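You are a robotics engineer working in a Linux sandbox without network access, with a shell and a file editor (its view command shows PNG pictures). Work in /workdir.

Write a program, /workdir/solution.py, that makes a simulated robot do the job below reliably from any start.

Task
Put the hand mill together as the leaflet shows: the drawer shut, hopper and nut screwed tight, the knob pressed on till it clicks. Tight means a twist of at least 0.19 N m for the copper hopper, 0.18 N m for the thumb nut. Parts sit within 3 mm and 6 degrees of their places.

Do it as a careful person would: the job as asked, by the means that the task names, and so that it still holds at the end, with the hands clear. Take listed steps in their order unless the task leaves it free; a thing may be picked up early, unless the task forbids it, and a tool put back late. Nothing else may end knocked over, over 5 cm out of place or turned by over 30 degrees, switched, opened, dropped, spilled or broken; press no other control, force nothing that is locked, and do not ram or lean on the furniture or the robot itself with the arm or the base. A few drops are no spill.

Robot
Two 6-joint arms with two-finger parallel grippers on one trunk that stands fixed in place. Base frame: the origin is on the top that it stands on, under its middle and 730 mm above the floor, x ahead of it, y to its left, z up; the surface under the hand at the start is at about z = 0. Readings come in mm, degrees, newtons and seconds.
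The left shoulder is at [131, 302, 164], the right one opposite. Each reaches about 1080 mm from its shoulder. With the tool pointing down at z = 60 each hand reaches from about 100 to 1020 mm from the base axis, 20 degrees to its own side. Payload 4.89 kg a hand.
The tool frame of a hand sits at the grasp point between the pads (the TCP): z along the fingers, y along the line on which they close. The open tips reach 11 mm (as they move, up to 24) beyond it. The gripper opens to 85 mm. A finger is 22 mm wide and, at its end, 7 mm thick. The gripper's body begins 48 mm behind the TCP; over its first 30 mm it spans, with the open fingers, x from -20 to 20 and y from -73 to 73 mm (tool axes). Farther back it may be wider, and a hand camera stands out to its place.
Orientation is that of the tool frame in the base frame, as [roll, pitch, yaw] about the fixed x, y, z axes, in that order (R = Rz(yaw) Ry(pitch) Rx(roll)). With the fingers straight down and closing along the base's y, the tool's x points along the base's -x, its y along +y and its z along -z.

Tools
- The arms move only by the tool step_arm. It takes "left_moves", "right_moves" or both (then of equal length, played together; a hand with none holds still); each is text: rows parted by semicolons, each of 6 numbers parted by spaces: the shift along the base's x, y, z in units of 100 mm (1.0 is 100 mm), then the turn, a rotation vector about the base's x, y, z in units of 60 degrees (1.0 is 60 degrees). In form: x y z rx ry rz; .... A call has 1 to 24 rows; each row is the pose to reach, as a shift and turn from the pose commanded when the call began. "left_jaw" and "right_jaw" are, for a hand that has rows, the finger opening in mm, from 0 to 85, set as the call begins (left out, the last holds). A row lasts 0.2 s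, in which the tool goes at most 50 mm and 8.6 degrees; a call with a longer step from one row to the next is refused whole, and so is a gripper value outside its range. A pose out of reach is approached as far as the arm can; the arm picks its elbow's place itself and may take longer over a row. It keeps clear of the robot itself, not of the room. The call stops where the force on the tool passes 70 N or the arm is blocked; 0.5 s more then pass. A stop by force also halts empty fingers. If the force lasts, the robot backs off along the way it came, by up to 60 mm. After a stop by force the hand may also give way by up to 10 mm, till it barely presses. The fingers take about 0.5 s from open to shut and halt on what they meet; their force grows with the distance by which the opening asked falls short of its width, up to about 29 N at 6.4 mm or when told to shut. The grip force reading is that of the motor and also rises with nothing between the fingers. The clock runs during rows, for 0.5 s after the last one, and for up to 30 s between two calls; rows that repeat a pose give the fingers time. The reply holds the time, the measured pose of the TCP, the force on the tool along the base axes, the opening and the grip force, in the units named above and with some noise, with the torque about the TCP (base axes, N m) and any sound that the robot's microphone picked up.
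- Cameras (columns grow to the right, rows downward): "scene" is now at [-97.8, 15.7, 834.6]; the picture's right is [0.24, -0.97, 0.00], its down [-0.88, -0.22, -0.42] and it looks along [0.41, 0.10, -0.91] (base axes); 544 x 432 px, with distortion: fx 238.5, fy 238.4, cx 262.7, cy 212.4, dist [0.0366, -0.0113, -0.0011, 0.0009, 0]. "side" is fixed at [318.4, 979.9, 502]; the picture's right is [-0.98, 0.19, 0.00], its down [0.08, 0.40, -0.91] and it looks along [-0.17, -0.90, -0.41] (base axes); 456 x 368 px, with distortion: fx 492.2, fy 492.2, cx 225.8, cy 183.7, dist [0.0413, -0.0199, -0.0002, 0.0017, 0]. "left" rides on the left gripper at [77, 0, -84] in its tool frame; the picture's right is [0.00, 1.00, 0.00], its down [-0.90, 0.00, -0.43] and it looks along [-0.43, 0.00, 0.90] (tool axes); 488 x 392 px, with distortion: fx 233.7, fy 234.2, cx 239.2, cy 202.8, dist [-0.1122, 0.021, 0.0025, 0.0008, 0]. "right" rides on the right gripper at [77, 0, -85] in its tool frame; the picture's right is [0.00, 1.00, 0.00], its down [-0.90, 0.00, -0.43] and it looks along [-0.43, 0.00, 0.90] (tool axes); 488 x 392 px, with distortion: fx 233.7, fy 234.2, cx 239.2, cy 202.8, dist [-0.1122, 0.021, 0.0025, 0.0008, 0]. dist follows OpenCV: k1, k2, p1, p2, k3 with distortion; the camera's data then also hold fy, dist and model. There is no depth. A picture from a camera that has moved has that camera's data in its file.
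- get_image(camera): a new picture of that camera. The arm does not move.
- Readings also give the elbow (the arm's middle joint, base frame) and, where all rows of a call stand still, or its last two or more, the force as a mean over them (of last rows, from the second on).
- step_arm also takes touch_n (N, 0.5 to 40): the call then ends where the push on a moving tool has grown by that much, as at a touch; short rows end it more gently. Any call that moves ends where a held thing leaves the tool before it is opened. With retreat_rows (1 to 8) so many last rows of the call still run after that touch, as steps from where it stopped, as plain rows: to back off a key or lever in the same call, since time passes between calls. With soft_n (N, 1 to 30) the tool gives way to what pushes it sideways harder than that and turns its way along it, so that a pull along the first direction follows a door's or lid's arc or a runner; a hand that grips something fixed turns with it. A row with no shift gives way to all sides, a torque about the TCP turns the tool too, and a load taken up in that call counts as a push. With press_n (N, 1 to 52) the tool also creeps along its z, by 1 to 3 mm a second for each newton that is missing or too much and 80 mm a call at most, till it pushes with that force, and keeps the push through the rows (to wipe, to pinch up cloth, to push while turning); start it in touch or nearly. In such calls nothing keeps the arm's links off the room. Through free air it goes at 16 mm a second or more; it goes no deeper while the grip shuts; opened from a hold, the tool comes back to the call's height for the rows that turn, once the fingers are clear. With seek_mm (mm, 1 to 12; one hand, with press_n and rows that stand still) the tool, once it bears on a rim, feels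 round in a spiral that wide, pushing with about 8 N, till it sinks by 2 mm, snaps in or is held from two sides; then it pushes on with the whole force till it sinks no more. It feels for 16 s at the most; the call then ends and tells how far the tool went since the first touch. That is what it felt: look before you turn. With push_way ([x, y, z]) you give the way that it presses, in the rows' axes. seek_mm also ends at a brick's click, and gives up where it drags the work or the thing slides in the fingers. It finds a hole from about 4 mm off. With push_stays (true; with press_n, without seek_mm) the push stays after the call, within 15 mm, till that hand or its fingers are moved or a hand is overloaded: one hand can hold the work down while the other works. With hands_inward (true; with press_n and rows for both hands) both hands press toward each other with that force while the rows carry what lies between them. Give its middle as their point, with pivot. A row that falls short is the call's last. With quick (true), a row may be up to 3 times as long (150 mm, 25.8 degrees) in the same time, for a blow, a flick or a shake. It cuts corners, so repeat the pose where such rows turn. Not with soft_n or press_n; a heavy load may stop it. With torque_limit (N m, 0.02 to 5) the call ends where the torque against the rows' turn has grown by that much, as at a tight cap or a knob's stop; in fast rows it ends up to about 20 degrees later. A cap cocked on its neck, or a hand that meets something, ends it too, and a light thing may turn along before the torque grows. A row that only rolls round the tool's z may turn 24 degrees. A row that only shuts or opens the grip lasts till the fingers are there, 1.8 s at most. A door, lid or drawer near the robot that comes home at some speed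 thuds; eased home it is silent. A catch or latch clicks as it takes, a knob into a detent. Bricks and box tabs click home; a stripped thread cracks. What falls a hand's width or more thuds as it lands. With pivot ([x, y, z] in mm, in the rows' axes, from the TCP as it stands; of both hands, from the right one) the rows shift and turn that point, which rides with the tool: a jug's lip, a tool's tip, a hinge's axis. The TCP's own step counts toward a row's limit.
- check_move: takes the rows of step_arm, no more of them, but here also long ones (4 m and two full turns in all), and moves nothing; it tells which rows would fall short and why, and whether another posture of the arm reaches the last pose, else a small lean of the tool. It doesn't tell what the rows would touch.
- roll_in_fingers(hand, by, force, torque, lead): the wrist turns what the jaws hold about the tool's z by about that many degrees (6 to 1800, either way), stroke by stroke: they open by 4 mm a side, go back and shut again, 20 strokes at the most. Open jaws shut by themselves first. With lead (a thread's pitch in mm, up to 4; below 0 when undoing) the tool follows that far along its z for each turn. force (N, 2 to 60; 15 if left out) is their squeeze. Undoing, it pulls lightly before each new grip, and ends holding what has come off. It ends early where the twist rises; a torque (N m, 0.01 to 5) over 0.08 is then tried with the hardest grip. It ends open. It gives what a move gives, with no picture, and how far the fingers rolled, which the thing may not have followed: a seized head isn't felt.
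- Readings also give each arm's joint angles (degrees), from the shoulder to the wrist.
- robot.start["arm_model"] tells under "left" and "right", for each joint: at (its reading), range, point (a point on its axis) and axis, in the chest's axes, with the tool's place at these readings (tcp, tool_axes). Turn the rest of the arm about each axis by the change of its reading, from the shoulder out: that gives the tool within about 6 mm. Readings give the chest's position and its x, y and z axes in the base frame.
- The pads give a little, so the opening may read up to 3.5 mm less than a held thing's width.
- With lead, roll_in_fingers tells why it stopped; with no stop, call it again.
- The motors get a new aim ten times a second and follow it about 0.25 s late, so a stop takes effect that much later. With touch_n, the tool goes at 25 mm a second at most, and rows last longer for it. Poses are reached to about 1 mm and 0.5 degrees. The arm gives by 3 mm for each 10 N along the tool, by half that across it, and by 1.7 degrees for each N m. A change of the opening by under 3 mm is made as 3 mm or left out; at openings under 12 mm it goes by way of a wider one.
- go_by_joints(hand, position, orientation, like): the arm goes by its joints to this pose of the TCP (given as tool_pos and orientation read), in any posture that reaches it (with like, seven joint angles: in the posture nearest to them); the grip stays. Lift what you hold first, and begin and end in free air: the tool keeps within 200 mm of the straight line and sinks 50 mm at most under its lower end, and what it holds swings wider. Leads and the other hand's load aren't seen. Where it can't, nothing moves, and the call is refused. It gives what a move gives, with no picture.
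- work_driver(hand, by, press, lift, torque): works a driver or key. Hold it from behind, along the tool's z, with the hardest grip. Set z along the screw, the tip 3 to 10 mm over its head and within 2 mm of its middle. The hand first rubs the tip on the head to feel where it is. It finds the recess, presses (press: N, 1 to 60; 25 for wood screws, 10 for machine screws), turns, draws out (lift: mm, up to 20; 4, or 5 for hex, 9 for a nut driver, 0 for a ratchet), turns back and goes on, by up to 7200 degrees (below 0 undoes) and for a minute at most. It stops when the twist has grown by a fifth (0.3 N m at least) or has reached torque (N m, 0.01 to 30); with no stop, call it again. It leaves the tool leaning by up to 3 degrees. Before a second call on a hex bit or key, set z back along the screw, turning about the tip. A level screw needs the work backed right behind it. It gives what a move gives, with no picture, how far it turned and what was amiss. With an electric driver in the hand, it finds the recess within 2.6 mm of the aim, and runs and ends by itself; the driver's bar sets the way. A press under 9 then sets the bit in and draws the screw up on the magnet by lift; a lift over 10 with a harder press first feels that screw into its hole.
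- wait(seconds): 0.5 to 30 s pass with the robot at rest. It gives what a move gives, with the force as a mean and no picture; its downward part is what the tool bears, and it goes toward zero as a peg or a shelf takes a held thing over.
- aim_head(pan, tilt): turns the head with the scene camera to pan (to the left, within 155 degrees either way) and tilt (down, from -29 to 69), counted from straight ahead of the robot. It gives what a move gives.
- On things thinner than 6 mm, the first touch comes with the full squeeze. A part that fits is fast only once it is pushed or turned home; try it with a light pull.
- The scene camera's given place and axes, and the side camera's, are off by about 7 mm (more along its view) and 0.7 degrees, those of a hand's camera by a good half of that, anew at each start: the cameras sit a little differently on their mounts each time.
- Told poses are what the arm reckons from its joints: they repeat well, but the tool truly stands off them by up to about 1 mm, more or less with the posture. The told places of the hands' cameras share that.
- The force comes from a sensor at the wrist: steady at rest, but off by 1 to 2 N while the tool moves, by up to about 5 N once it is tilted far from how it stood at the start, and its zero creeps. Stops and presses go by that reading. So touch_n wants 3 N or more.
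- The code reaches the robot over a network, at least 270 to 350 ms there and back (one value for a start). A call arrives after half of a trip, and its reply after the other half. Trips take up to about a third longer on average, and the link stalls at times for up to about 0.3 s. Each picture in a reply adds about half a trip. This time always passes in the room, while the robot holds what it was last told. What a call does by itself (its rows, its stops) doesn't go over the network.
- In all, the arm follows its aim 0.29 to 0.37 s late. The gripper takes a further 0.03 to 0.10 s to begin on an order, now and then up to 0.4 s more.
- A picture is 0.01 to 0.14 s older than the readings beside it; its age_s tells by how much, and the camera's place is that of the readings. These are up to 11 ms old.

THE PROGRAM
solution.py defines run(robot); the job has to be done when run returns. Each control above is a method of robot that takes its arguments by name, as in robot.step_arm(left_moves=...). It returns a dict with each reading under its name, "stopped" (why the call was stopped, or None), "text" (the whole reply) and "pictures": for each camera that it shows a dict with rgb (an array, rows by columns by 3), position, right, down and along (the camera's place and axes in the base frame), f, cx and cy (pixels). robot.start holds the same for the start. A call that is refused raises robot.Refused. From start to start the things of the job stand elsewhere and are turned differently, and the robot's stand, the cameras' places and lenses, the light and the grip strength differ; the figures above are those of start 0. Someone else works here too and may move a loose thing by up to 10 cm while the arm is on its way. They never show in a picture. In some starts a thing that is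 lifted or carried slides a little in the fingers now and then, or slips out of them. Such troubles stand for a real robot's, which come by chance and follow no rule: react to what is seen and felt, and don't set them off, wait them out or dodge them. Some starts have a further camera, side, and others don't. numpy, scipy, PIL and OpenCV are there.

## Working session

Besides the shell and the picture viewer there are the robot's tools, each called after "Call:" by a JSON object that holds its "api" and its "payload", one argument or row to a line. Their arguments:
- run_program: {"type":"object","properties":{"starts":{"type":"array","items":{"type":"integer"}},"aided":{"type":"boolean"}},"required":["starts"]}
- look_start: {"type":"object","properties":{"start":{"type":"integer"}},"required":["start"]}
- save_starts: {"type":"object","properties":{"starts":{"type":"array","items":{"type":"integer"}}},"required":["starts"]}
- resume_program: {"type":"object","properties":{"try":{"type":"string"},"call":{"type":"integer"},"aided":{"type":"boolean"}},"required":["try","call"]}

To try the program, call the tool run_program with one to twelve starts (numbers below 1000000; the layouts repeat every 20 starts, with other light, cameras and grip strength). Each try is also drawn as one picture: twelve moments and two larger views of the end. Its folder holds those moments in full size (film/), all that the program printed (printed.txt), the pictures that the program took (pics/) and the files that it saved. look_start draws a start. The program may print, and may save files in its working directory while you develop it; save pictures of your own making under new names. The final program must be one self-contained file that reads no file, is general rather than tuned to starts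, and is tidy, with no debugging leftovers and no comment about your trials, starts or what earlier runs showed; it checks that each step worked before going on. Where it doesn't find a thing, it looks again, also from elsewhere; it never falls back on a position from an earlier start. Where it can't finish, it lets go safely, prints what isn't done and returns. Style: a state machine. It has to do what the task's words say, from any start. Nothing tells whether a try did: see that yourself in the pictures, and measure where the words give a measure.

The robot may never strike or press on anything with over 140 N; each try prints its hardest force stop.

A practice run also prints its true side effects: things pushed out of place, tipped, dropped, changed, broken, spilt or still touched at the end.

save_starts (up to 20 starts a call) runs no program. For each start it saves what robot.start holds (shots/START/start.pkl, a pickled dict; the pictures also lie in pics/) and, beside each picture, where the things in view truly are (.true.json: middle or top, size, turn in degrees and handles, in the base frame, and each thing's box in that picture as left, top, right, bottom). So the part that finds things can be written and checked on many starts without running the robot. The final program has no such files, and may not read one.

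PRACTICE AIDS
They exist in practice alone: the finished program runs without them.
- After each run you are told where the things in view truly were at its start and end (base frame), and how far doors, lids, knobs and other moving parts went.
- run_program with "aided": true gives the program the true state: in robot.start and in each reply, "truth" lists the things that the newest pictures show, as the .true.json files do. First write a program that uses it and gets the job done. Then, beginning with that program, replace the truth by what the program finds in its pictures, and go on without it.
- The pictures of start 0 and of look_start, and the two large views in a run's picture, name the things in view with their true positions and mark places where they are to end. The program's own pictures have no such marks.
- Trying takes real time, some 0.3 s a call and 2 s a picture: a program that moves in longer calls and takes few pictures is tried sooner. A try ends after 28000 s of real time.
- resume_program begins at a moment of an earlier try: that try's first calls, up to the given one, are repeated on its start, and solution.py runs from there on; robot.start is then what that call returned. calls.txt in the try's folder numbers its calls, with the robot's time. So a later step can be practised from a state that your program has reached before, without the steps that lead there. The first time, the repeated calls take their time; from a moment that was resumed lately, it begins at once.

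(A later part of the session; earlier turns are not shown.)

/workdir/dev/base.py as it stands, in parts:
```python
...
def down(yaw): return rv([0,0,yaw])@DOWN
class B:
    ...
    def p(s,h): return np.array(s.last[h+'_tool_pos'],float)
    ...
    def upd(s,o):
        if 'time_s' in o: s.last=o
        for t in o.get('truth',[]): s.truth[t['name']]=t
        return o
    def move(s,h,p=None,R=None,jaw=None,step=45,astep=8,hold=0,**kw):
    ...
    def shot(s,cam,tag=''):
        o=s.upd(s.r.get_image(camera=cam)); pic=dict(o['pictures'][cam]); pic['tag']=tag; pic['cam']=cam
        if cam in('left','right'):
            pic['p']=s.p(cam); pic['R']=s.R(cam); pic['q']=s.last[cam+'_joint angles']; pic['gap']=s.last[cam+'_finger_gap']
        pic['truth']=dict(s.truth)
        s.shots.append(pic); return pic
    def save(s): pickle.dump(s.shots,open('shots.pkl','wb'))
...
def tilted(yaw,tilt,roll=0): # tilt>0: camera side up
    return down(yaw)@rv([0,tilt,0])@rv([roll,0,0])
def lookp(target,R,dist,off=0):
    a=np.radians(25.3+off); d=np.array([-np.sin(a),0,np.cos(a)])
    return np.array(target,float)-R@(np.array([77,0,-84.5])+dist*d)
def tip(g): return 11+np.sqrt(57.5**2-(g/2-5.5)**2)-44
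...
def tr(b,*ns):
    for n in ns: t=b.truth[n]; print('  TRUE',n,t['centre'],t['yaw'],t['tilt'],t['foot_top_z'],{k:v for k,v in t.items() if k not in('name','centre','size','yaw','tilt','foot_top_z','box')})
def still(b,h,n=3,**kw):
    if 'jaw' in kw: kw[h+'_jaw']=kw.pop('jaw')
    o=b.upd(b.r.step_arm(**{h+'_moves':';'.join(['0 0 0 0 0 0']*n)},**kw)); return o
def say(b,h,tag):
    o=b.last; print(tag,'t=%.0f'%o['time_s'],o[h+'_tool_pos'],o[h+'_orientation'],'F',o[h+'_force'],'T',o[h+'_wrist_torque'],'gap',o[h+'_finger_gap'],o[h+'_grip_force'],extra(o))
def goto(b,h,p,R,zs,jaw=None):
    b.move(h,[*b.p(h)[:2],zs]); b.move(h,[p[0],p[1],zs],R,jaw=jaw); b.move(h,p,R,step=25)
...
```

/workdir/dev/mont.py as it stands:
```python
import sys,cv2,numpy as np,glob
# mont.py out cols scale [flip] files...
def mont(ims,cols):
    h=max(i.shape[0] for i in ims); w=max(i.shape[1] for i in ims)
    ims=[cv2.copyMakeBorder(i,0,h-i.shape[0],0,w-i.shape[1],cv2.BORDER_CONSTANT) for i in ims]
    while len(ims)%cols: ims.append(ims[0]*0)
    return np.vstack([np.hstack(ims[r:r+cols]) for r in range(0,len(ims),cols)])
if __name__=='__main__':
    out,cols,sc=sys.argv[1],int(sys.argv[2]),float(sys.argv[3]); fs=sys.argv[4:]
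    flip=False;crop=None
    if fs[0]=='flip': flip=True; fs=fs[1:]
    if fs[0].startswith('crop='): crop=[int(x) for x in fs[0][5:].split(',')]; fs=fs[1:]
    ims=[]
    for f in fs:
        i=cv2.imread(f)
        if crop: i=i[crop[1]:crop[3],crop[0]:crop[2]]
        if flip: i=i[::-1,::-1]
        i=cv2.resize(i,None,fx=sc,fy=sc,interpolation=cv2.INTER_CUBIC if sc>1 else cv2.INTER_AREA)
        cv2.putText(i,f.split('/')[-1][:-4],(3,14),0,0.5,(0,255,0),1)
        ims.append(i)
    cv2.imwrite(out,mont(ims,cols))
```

Call:
{"api": "resume_program", "payload": {
  "try": "runs/006_start9",
  "call": 61,
  "aided": true
}}

```text
start 9: the program ran to its end; ended at 182 s after 36 calls; force stops 0; side effects: mill spindle is still touched; picture: runs/009_start9/film.png
truly, at the start (base frame, mm): hand mill stand middle [300.0, 50.0, 50.0], turned -90.0 degrees; spice drawer middle [252.0, 200.0, 30.0], turned -90.0 degrees; cone spindle middle [238.0, 336.0, 67.0], turned -23.0 degrees; grinding ring middle [385.0, 334.0, 24.0], turned 123.0 degrees; hopper lid middle [359.0, -137.0, 21.0], turned -24.0 degrees; setting collar middle [187.0, -239.0, 17.0], turned -16.0 degrees; mill crank middle [295.0, -123.0, 23.0], turned -90.0 degrees; mill brush middle [240.0, -218.0, 51.0], turned -90.0 degrees; copper hopper middle [380.0, 200.0, 42.0], turned -90.0 degrees; thumb nut middle [272.0, -259.0, 21.0], turned 142.0 degrees; crank knob middle [173.0, -61.0, 28.0], turned -4.0 degrees; lunch jar leaflet middle [577.0, 270.0, 133.0], turned -90.0 degrees; hand mill leaflet middle [557.0, -235.0, 133.0], turned -92.0 degrees; blue board middle [300.0, 50.0, 6.0], turned -90.0 degrees
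truly, at the end (base frame, mm): hand mill stand middle [301.0, 50.0, 50.0], turned -90.0 degrees; spice drawer middle [298.0, 50.0, 42.0], turned -90.0 degrees; cone spindle middle [315.0, 49.0, 129.0], turned 16.0 degrees; grinding ring middle [316.0, 50.0, 92.0], turned 122.0 degrees; hopper lid middle [359.0, -137.0, 21.0], turned -24.0 degrees; setting collar middle [187.0, -239.0, 17.0], turned -16.0 degrees; mill crank middle [295.0, -123.0, 23.0], turned -90.0 degrees; mill brush middle [240.0, -218.0, 51.0], turned -90.0 degrees; copper hopper middle [316.0, 50.0, 114.0], turned -157.0 degrees; thumb nut middle [272.0, -259.0, 21.0], turned 142.0 degrees; crank knob middle [173.0, -61.0, 28.0], turned -4.0 degrees; blue board middle [300.0, 50.0, 6.0], turned -90.0 degrees; hand mill leaflet middle [557.0, -235.0, 133.0], turned -92.0 degrees; lunch jar leaflet middle [577.0, 270.0, 133.0], turned -90.0 degrees
w 3 (row 3: joint 6 at its end (1 is at the shoulder); short by 1.0 mm and 13.0 degrees)']
[38.0, -2.3, 0.0, 120.7, 118.6, 90.0, -175.9]
  TRUE copper hopper [316.0, 50.0, 114.0] -154.0 0 [84.0, 144.0] {}
  TRUE hand mill stand [301.0, 50.0, 50.0] -90.0 0 [12.0, 88.0] {}
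open t=156 [315.2, 50.4, 160.8] [179.9, -0.2, -33.9] F [0.4, 1.0, 0.6] T [-0.15, 0.04, 0.0] gap 70.8 0.0 []
[38.6, -2.1, 0.0, 120.5, 118.5, 90.6, -175.4]
shut t=161 [314.9, 49.6, 160.5] [-180.0, -0.1, -33.4] F [0.0, 1.0, 0.7] T [-0.16, 0.0, 0.0] gap 12.9 40.4 []
roll t=163 [314.6, 49.0, 160.6] [-179.6, -0.1, -33.4] F [1.6, 2.8, 1.1] T [0.0, -0.16, 0.01] gap 12.9 40.2 ['left hand out of reach, approached as far as the arm can: row 1 (row 1: joint 6 at its end (1 is at the shoulder); short by 1.0 mm and 12.0 degrees)']
[38.5, -2.1, 0.0, 120.4, 118.5, 90.4, -174.9]
  TRUE copper hopper [316.0, 50.0, 114.0] -155.0 0 [84.0, 144.0] {}
  TRUE hand mill stand [301.0, 50.0, 50.0] -90.0 0 [12.0, 88.0] {}
open t=166 [314.2, 49.1, 160.6] [-180.0, -0.3, -33.4] F [0.0, 1.1, 0.0] T [-0.16, -0.02, 0.0] gap 70.4 0.2 []
[38.6, -1.9, 0.0, 120.3, 118.2, 90.3, -175.3]
shut t=171 [315.5, 50.3, 160.5] [-179.8, -0.1, -33.3] F [0.0, 4.6, 1.1] T [-0.14, 0.02, 0.03] gap 57.3 39.5 []
roll t=172 [315.5, 50.3, 160.5] [-179.8, -0.1, -33.3] F [0.0, 4.3, 0.9] T [-0.1, 0.04, 0.03] gap 57.3 39.3 ['left hand out of reach, approached as far as the arm can: row 1 (row 1: joint 6 at its end (1 is at the shoulder); short by 1.0 mm and 12.0 degrees)']
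[38.1, -2.2, 0.0, 120.5, 118.4, 90.2, -175.2]
  TRUE copper hopper [316.0, 50.0, 114.0] -155.0 0 [84.0, 144.0] {}
  TRUE hand mill stand [301.0, 50.0, 50.0] -90.0 0 [12.0, 88.0] {}
open t=175 [314.6, 49.2, 160.8] [-179.8, -0.1, -33.3] F [0.1, 0.6, -0.4] T [-0.07, -0.02, 0.0] gap 70.4 0.2 []
[38.5, -2.0, 0.0, 120.4, 118.4, 90.2, -175.3]
shut t=180 [315.3, 49.4, 165.1] [-179.8, -0.3, -33.8] F [-0.3, 1.0, 0.5] T [-0.07, -0.11, 0.02] gap 12.9 39.9 ['stopped in row 4 (left hand): the held thing left the tool; the commanded pose is now the measured one']
roll t=181 [315.1, 48.8, 165.0] [-179.4, -0.3, -33.8] F [1.3, 2.5, 0.5] T [0.12, -0.14, 0.01] gap 12.9 39.8 ['left hand out of reach, approached as far as the arm can: row 1 (row 1: joint 6 at its end (1 is at the shoulder); short by 1.0 mm and 12.0 degrees)']
[38.5, -2.4, 0.0, 120.0, 117.9, 90.6, -175.2]
  TRUE copper hopper [316.0, 50.0, 114.0] -157.0 0 [84.0, 144.0] {}
  TRUE hand mill stand [301.0, 50.0, 50.0] -90.0 0 [12.0, 88.0] {}
```

```bash
cd /workdir; head -22 runs/009_start9/printed.txt | cut -c1-330; ls runs/009_start9/pics; python3 dev/mont.py pics/m.png 3 1.3 flip $(ls runs/006_start9/pics/*left.png | tail -3) $(ls runs/009_start9/pics/*left.png | tail -6 | head -3)
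```

```text
[38.0, -2.4, 0.0, 120.4, 118.0, 89.8, 37.9]
open t=124 [315.2, 49.9, 162.9] [-179.8, 0.0, -180.0] F [0.4, 0.3, 0.6] T [-0.05, 0.05, 0.02] gap 69.9 0.1 []
[38.0, -2.5, 0.0, 120.5, 118.1, 90.1, 138.1]
shut t=129 [316.0, 49.8, 163.4] [-179.7, -0.1, -80.1] F [3.6, 0.6, -0.3] T [0.03, -0.23, 0.0] gap 57.3 39.1 []
roll t=133 [315.7, 50.4, 162.2] [179.7, -0.3, 79.9] F [4.3, 5.1, 0.7] T [-0.14, 0.28, 0.06] gap 56.8 39.6 []
[38.2, -2.2, 0.0, 120.3, 118.2, 90.4, -61.9]
  TRUE copper hopper [316.0, 50.0, 115.0] 70.0 0 [85.0, 145.0] {}
  TRUE hand mill stand [301.0, 50.0, 50.0] -90.0 0 [12.0, 88.0] {}
open t=136 [315.8, 50.4, 162.1] [179.7, -0.3, 79.8] F [0.1, 1.2, 0.1] T [-0.17, 0.0, 0.01] gap 70.4 0.0 []
[38.6, -2.0, 0.0, 120.1, 118.0, 90.9, 41.6]
shut t=141 [315.4, 49.9, 161.8] [179.9, 0.1, -177.2] F [0.2, 0.9, 0.6] T [-0.11, -0.01, 0.01] gap 58.0 39.2 []
roll t=145 [316.3, 49.8, 160.8] [180.0, -0.3, -17.2] F [3.1, 2.4, 0.4] T [-0.39, -0.07, 0.06] gap 58.0 39.4 []
[38.0, -2.2, 0.0, 120.5, 118.6, 90.1, -159.2]
  TRUE copper hopper [316.0, 50.0, 114.0] -131.0 0 [84.0, 144.0] {}
  TRUE hand mill stand [301.0, 50.0, 50.0] -90.0 0 [12.0, 88.0] {}
open t=148 [315.4, 49.7, 160.7] [-179.6, 0.0, -17.3] F [0.3, 0.3, 0.5] T [-0.04, 0.02, 0.01] gap 69.9 0.1 []
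[38.3, -2.0, 0.0, 120.2, 118.1, 90.4, -152.8]
shut t=152 [315.1, 50.1, 160.9] [179.9, -0.2, -11.2] F [-0.2, 0.7, 0.4] T [-0.11, -0.06, 0.01] gap 57.5 40.0 []
roll t=153 [315.2, 50.3, 160.8] [179.9, -0.2, -33.9] F [3.2, 5.3, 0.8] T [-0.12, 0.07, 0.05] gap 57.5 39.6 ['left hand out of reach, approached as far as the arm can: row 3 (row 3: joint 6 at its end (1 is at the shoulder); short by 1.0 mm and 13.0 degrees)']
[38.0, -2.3, 0.0, 120.7, 118.6, 90.0, -175.9]
  TRUE copper hopper [316.0, 50.0, 114.0] -154.0 0 [84.0, 144.0] {}
  TRUE hand mill stand [301.0, 50.0, 50.0] -90.0 0 [12.0, 88.0] {}
081_left.json
081_left.png
088_left.json
088_left.png
096_left.json
096_left.png
103_left.json
103_left.png
110_left.json
110_left.png
116_left.json
116_left.png
123_left.json
123_left.png
```

View /workdir/pics/m.png

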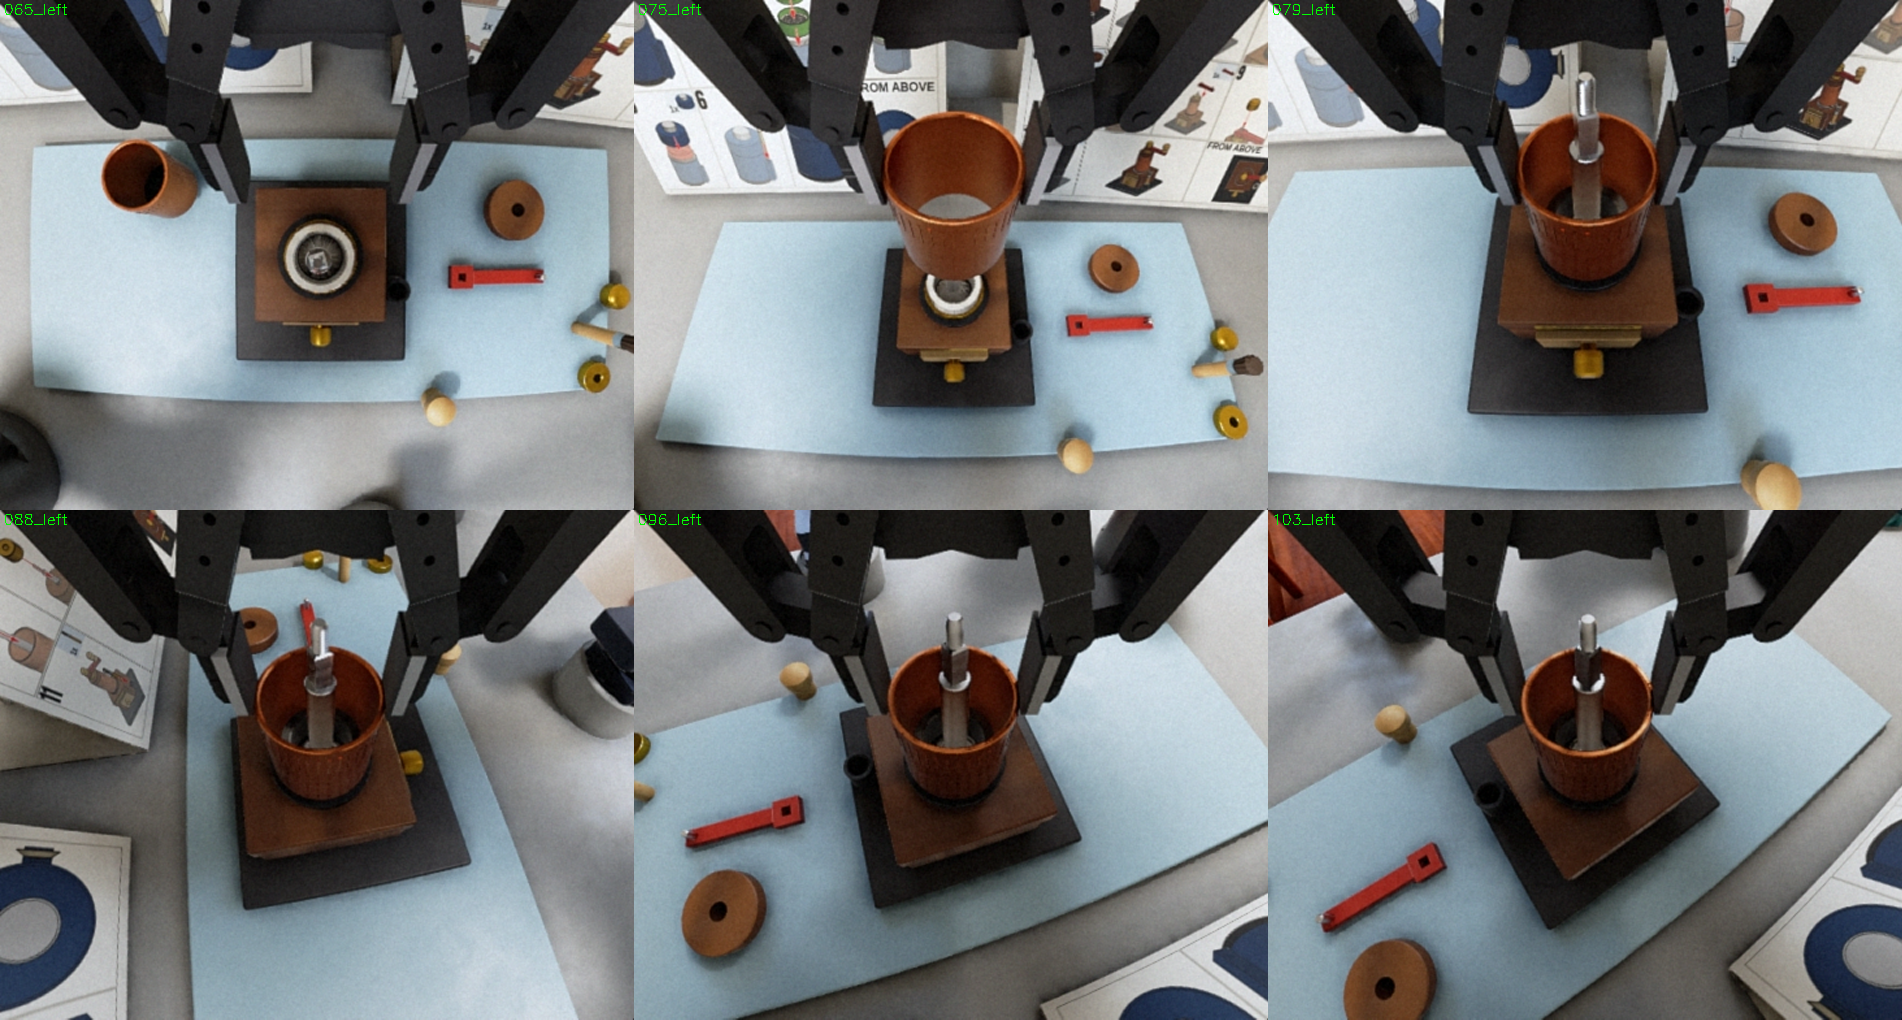

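```bash
cd /workdir; python3 -c "
import pickle
for r in ('005','006'):
  for s in pickle.load(open('runs/%s_start9/shots.pkl'%r,'rb')): print(s['tag'],s['p'],s['gap'],s['position'])
"; tail -5 runs/006_start9/calls.txt; head -3 runs/009_start9/calls.txt
cat dev/base.py > solution.py; cat >> solution.py <<'E'
def run(robot):
    b=B(robot); h='left'; p=b.p(h); say(b,h,'start')
    b.upd(robot.wait(seconds=1)); say(b,h,'wait')
    still(b,h,3); say(b,h,'still')
    still(b,h,3,jaw=70); say(b,h,'open')
E
```

```text
drawer [191.   49.7  59.4] 55.9 [113.3  49.3 144. ]
drawer [245.6  50.   59.5] 55.9 [168.6  49.6 144.2]
drawer [228.7  49.5  61.3] 0.0 [151.6  49.1 146.6]
drawer [229.3  49.4  61.9] 0.0 [152.4  48.6 146.9]
sp [237.8 336.5 102.2] 29.9 [166.9 365.3 187.4]
sp [314.8  50.6 174.5] 12.9 [237.   50.1 258.8]
sp [315.3  51.4 162.7] 12.9 [237.4  49.8 246.9]
sp [314.6  52.8 209.3] 29.9 [236.7  51.8 293.8]
ring [323.6  50.5 227.8] 43.9 [289.2  50.1 337.2]
ring [322.4  50.4 127.5] 43.9 [288.   49.8 236.5]
ring [356.6  50.4 188.3] 62.3 [322.2  49.3 297.4]
hopper [315.4  50.1 255.2] 58.0 [238.4  50.3 340.2]
hopper [315.1  50.1 150.3] 58.0 [237.9  49.9 235.3]
57 113.7 s step_arm
58 114.1 s get_image
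59 118.6 s step_arm
60 122.7 s step_arm
61 123.1 s get_image
1 2.1 s step_arm
2 3.5 s step_arm
3 6.8 s step_arm
```

Call:
{"api": "resume_program", "payload": {
  "try": "runs/006_start9",
  "call": 61,
  "aided": true
}}

```text
start 9: the program ran to its end; ended at 128 s after 3 calls; force stops 0; side effects: none; picture: runs/010_start9/film.png
truly, at the start (base frame, mm): hand mill stand middle [300.0, 50.0, 50.0], turned -90.0 degrees; spice drawer middle [252.0, 200.0, 30.0], turned -90.0 degrees; cone spindle middle [238.0, 336.0, 67.0], turned -23.0 degrees; grinding ring middle [385.0, 334.0, 24.0], turned 123.0 degrees; hopper lid middle [359.0, -137.0, 21.0], turned -24.0 degrees; setting collar middle [187.0, -239.0, 17.0], turned -16.0 degrees; mill crank middle [295.0, -123.0, 23.0], turned -90.0 degrees; mill brush middle [240.0, -218.0, 51.0], turned -90.0 degrees; copper hopper middle [380.0, 200.0, 42.0], turned -90.0 degrees; thumb nut middle [272.0, -259.0, 21.0], turned 142.0 degrees; crank knob middle [173.0, -61.0, 28.0], turned -4.0 degrees; lunch jar leaflet middle [577.0, 270.0, 133.0], turned -90.0 degrees; hand mill leaflet middle [557.0, -235.0, 133.0], turned -92.0 degrees; blue board middle [300.0, 50.0, 6.0], turned -90.0 degrees
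truly, at the end (base frame, mm): hand mill stand middle [301.0, 50.0, 50.0], turned -90.0 degrees; spice drawer middle [298.0, 50.0, 42.0], turned -90.0 degrees; cone spindle middle [316.0, 51.0, 129.0], turned 16.0 degrees; grinding ring middle [316.0, 50.0, 92.0], turned 122.0 degrees; hopper lid middle [359.0, -137.0, 21.0], turned -24.0 degrees; setting collar middle [187.0, -239.0, 17.0], turned -16.0 degrees; mill crank middle [295.0, -123.0, 23.0], turned -90.0 degrees; mill brush middle [240.0, -218.0, 51.0], turned -90.0 degrees; copper hopper middle [316.0, 50.0, 116.0], turned -90.0 degrees; thumb nut middle [272.0, -259.0, 21.0], turned 142.0 degrees; crank knob middle [173.0, -61.0, 28.0], turned -4.0 degrees; blue board middle [300.0, 50.0, 6.0], turned -90.0 degrees; hand mill leaflet middle [557.0, -235.0, 133.0], turned -92.0 degrees; lunch jar leaflet middle [577.0, 270.0, 133.0], turned -90.0 degrees
start t=122 [315.2, 49.9, 162.9] [-179.8, 0.0, -180.0] F [0.6, -0.3, -2.6] T [0.02, 0.02, 0.01] gap 58.0 39.9 ['taken']
wait t=124 [315.2, 49.9, 162.9] [-179.8, 0.0, -180.0] F [0.4, -0.3, -2.8] T [0.03, 0.01, 0.02] gap 58.0 39.2 []
still t=126 [315.2, 49.9, 162.9] [-179.8, -0.1, -180.0] F [0.2, 0.1, -2.7] T [-0.01, -0.01, 0.03] gap 58.0 39.5 []
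open t=127 [315.2, 49.9, 162.9] [-179.8, -0.1, -180.0] F [0.2, 0.1, 0.3] T [-0.01, 0.02, 0.01] gap 69.9 0.0 []
```

```bash
cd /workdir; cat dev/base.py > solution.py; cat >> solution.py <<'E'
def run(robot):
    b=B(robot); h='left'; p=b.p(h)
    still(b,h,3,jaw=70); b.move(h,[p[0],p[1],148],step=10)
    for k in range(2):
        o=b.upd(robot.roll_in_fingers(hand=h,by=1500,lead=2,torque=0.26)); say(b,h,'roll')
        b.shot(h,'hopper'); tr(b,'copper hopper','hand mill stand')
    b.move(h,[p[0],p[1],260]); b.move(h,[330,450,300],down(0))
    h='right'; ax=np.array([315.2,51.6,0]); R=down(0)
    # lid
    goto(b,h,[358.2,-135.4,30-10+tip(58)],R,260,80); still(b,h,4,jaw=0); say(b,h,'grip')
    p=ax+[0,0,134+8+tip(58)]
    goto(b,h,p+[0,0,55],R,260); b.shot(h,'lid'); tr(b,'hopper lid','cone spindle')
    Rl=tilted(-90,-64.7); b.move('left',lookp([315,50,190],Rl,150,-15),Rl); b.shot('left','lidside')
    b.move(h,p+[0,0,-6],step=3,touch_n=4); say(b,h,'touch'); b.shot(h,'lid'); b.shot('left','lidside'); tr(b,'hopper lid','cone spindle')
    b.save()
E
```

```text
(no output)
```

Call:
{"api": "resume_program", "payload": {
  "try": "runs/006_start9",
  "call": 61,
  "aided": true
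}}

```text
start 9: the program ran to its end; ended at 238 s after 21 calls; force stops 0; side effects: mill lid is still touched; picture: runs/011_start9/film.png
truly, at the start (base frame, mm): hand mill stand middle [300.0, 50.0, 50.0], turned -90.0 degrees; spice drawer middle [252.0, 200.0, 30.0], turned -90.0 degrees; cone spindle middle [238.0, 336.0, 67.0], turned -23.0 degrees; grinding ring middle [385.0, 334.0, 24.0], turned 123.0 degrees; hopper lid middle [359.0, -137.0, 21.0], turned -24.0 degrees; setting collar middle [187.0, -239.0, 17.0], turned -16.0 degrees; mill crank middle [295.0, -123.0, 23.0], turned -90.0 degrees; mill brush middle [240.0, -218.0, 51.0], turned -90.0 degrees; copper hopper middle [380.0, 200.0, 42.0], turned -90.0 degrees; thumb nut middle [272.0, -259.0, 21.0], turned 142.0 degrees; crank knob middle [173.0, -61.0, 28.0], turned -4.0 degrees; lunch jar leaflet middle [577.0, 270.0, 133.0], turned -90.0 degrees; hand mill leaflet middle [557.0, -235.0, 133.0], turned -92.0 degrees; blue board middle [300.0, 50.0, 6.0], turned -90.0 degrees
truly, at the end (base frame, mm): hand mill stand middle [301.0, 50.0, 50.0], turned -90.0 degrees; spice drawer middle [298.0, 50.0, 42.0], turned -90.0 degrees; cone spindle middle [316.0, 51.0, 129.0], turned 16.0 degrees; grinding ring middle [316.0, 50.0, 92.0], turned 122.0 degrees; hopper lid middle [316.0, 52.0, 162.0], turned -24.0 degrees; setting collar middle [187.0, -239.0, 17.0], turned -16.0 degrees; mill crank middle [295.0, -123.0, 23.0], turned -90.0 degrees; mill brush middle [240.0, -218.0, 51.0], turned -90.0 degrees; copper hopper middle [316.0, 50.0, 110.0], turned -85.0 degrees; thumb nut middle [272.0, -259.0, 21.0], turned 142.0 degrees; crank knob middle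 [173.0, -61.0, 28.0], turned -4.0 degrees; blue board middle [300.0, 50.0, 6.0], turned -90.0 degrees; lunch jar leaflet middle [577.0, 270.0, 133.0], turned -90.0 degrees; hand mill leaflet middle [557.0, -235.0, 133.0], turned -92.0 degrees
roll t=197 [316.2, 50.2, 143.2] [-179.5, 0.7, 63.4] F [-0.4, 0.7, 0.3] T [-0.1, -0.08, 0.01] gap 72.5 0.1 ['fingers rolled: 1037.0', 'strokes: 8', 'stopped: the twist at the wrist rose to the torque asked for']
  TRUE copper hopper [316.0, 50.0, 110.0] -82.0 0 [80.0, 140.0] {}
  TRUE hand mill stand [301.0, 50.0, 50.0] -90.0 0 [12.0, 88.0] {}
roll t=210 [316.2, 50.3, 143.4] [-179.5, 0.7, 62.5] F [-0.4, 0.4, 0.7] T [-0.04, -0.07, 0.01] gap 71.3 0.0 ['fingers rolled: 0.0', 'strokes: 2', 'stopped: the twist at the wrist rose to the torque asked for']
  TRUE copper hopper [316.0, 50.0, 110.0] -85.0 0 [80.0, 140.0] {}
  TRUE hand mill stand [301.0, 50.0, 50.0] -90.0 0 [12.0, 88.0] {}
grip t=223 [358.6, -135.2, 40.1] [179.5, 0.2, -180.0] F [0.1, 0.1, 0.7] T [0.02, 0.01, 0.02] gap 57.5 39.5 []
  TRUE hopper lid [316.0, 51.0, 198.0] -24.0 0 [188.0, 207.0] {}
  TRUE cone spindle [316.0, 51.0, 129.0] 16.0 0 [74.0, 184.0] {}
STOP stopped in row 15 (right hand): the force on the tool changed by as much as was asked (hand on the other arm); the commanded pose now lies on the row's line, as far along as the tool got
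touch t=237 [315.5, 52.1, 181.4] [179.9, 0.1, 179.9] F [-0.3, -0.8, 1.0] T [0.12, -0.04, 0.01] gap 57.5 39.6 ["stopped in row 15 (right hand): the force on the tool changed by as much as was asked (hand on the other arm); the commanded pose now lies on the row's line, as far along as the tool got"]
  TRUE hopper lid [316.0, 52.0, 162.0] -24.0 0 [153.0, 172.0] {}
  TRUE cone spindle [316.0, 51.0, 129.0] 16.0 0 [74.0, 184.0] {}
```

```bash
cd /workdir; ls -la . src dev runs; cat src/10_geometry.py src/15_stuff.py
```

```text
.:
total 48
drwxr-xr-x  8 agent agent 4096 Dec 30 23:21 .
drwxr-xr-x 22 root  root  4096 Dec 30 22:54 ..
drwxr-xr-x  2 agent agent 4096 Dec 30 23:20 dev
drwxr-xr-x  2 agent agent 4096 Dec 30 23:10 pics
drwxr-xr-x 12 agent agent 4096 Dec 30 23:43 runs
drwxr-xr-x 21 agent agent 4096 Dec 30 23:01 shots
-rw-r--r--  1 agent agent 4474 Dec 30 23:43 solution.py
drwxr-xr-x  2 agent agent 4096 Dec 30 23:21 src
drwxr-xr-x  3 agent agent 4096 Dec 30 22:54 start0
-rw-r--r--  1 agent agent  523 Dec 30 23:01 tt.py

dev:
total 68
drwxr-xr-x 2 agent agent 4096 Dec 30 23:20 .
drwxr-xr-x 8 agent agent 4096 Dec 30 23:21 ..
-rw-r--r-- 1 agent agent 2362 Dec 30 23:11 ba.py
-rw-r--r-- 1 agent agent 3602 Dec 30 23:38 base.py
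-rw-r--r-- 1 agent agent  782 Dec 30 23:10 geo.py
-rw-r--r-- 1 agent agent 1114 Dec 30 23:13 load.py
-rw-r--r-- 1 agent agent 1243 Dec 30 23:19 m9.pkl
-rw-r--r-- 1 agent agent 1243 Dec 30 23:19 m9_1.6.pkl
-rw-r--r-- 1 agent agent 1243 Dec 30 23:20 m9_1.pkl
-rw-r--r-- 1 agent agent 1010 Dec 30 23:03 mont.py
-rw-r--r-- 1 agent agent 1149 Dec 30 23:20 o1
-rw-r--r-- 1 agent agent 1014 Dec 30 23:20 o2
-rw-r--r-- 1 agent agent 1736 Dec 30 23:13 shapefit.py
-rw-r--r-- 1 agent agent 1459 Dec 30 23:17 t1.py
-rw-r--r-- 1 agent agent  999 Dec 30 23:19 t1b.py
-rw-r--r-- 1 agent agent  412 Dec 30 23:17 t2.py
-rw-r--r-- 1 agent agent 2722 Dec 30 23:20 t3.py

runs:
total 48
drwxr-xr-x 12 agent agent 4096 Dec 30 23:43 .
drwxr-xr-x  8 agent agent 4096 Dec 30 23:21 ..
drwxr-xr-x  4 agent agent 4096 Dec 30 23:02 002_start0
drwxr-xr-x  4 agent agent 4096 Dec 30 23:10 003_start9
drwxr-xr-x  4 agent agent 4096 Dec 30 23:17 004_start9
drwxr-xr-x  4 agent agent 4096 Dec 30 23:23 005_start9
drwxr-xr-x  4 agent agent 4096 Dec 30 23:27 006_start9
drwxr-xr-x  4 agent agent 4096 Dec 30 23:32 007_start9
drwxr-xr-x  4 agent agent 4096 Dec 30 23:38 008_start9
drwxr-xr-x  4 agent agent 4096 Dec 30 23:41 009_start9
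drwxr-xr-x  4 agent agent 4096 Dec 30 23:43 010_start9
drwxr-xr-x  4 agent agent 4096 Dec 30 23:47 011_start9

src:
total 40
drwxr-xr-x 2 agent agent 4096 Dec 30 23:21 .
drwxr-xr-x 8 agent agent 4096 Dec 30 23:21 ..
-rw-r--r-- 1 agent agent 2249 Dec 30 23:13 10_geometry.py
-rw-r--r-- 1 agent agent  322 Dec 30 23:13 15_stuff.py
-rw-r--r-- 1 agent agent 8544 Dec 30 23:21 20_shapes.py
-rw-r--r-- 1 agent agent 9439 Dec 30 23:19 40_vision.py
import itertools

import cv2
import numpy as np
from scipy import ndimage
from scipy.spatial.transform import Rotation

# ======================================================================================
# Geometry. Lengths are in mm, angles in degrees, poses are 4 x 4 matrices.
# ======================================================================================

X, Y, Z = np.eye(3)


def unit(v):
    v = np.asarray(v, float)
    return v / np.maximum(np.linalg.norm(v, axis=-1, keepdims=True), 1e-12)


def norm(v):
    return float(np.linalg.norm(v))


def shift(x, y=None, z=None):
    """A pure translation, from a vector or from three numbers."""
    T = np.eye(4)
    T[:3, 3] = x if y is None else (x, y, z)
    return T


def turn(vector):
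    """A pure rotation, from a rotation vector."""
    T = np.eye(4)
    T[:3, :3] = cv2.Rodrigues(np.radians(np.asarray(vector, float)))[0]
    return T


def turn_about(point, vector):
    return shift(point) @ turn(vector) @ shift(-np.asarray(point, float))


def turn_vector(T):
    return np.degrees(Rotation.from_matrix(T[:3, :3]).as_rotvec())


def frame(origin, z, x):
    """The pose with this z axis whose x axis lies nearest to x."""
    z = unit(z)
    y = np.cross(z, x)
    y = unit(y if norm(y) > 1e-6 else np.cross(z, np.roll(z, 1) + 0.1))
    T = shift(origin)
    T[:3, :3] = np.column_stack([np.cross(y, z), y, z])
    return T


def inverse(T):
    out = np.eye(4)
    out[:3, :3] = T[:3, :3].T
    out[:3, 3] = -T[:3, :3].T @ T[:3, 3]
    return out


def carry(T, points):
    return np.asarray(points, float) @ T[:3, :3].T + T[:3, 3]


def place_of(T):
    return T[:3, 3].copy()


def heading(degrees):
    return np.array([np.cos(np.radians(degrees)), np.sin(np.radians(degrees)), 0.0])


def bearing(v):
    return float(np.degrees(np.arctan2(v[1], v[0])))


def angle_between(a, b):
    return float(np.degrees(np.arccos(np.clip(unit(a) @ unit(b), -1, 1))))


def wrapped(angle, period=360.0):
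    return (angle + period / 2) % period - period / 2


def blend(A, B, share):
    """The pose that lies this share of the way from A to B."""
    T = turn(turn_vector(B @ inverse(A)) * share) @ A
    T[:3, 3] = A[:3, 3] + (B[:3, 3] - A[:3, 3]) * share
    return T
# Materials, as (warmth, lightness). Warmth is (red - blue) / (red + blue).
BRASS, COPPER, RED, WALNUT, BEECH = (0.8, 0.5), (0.65, 0.3), (0.6, 0.3), (0.45, 0.3), (0.42, 0.5)
BRISTLE, BLACK, CERAMIC, STEEL, PAPER = (0.2, 0.12), (0.0, 0.08), (0.0, 0.8), (0.0, 0.45), (0.0, 0.85)
BLUE, BACKDROP = (-0.15, 0.55), (-0.05, 0.5)
```

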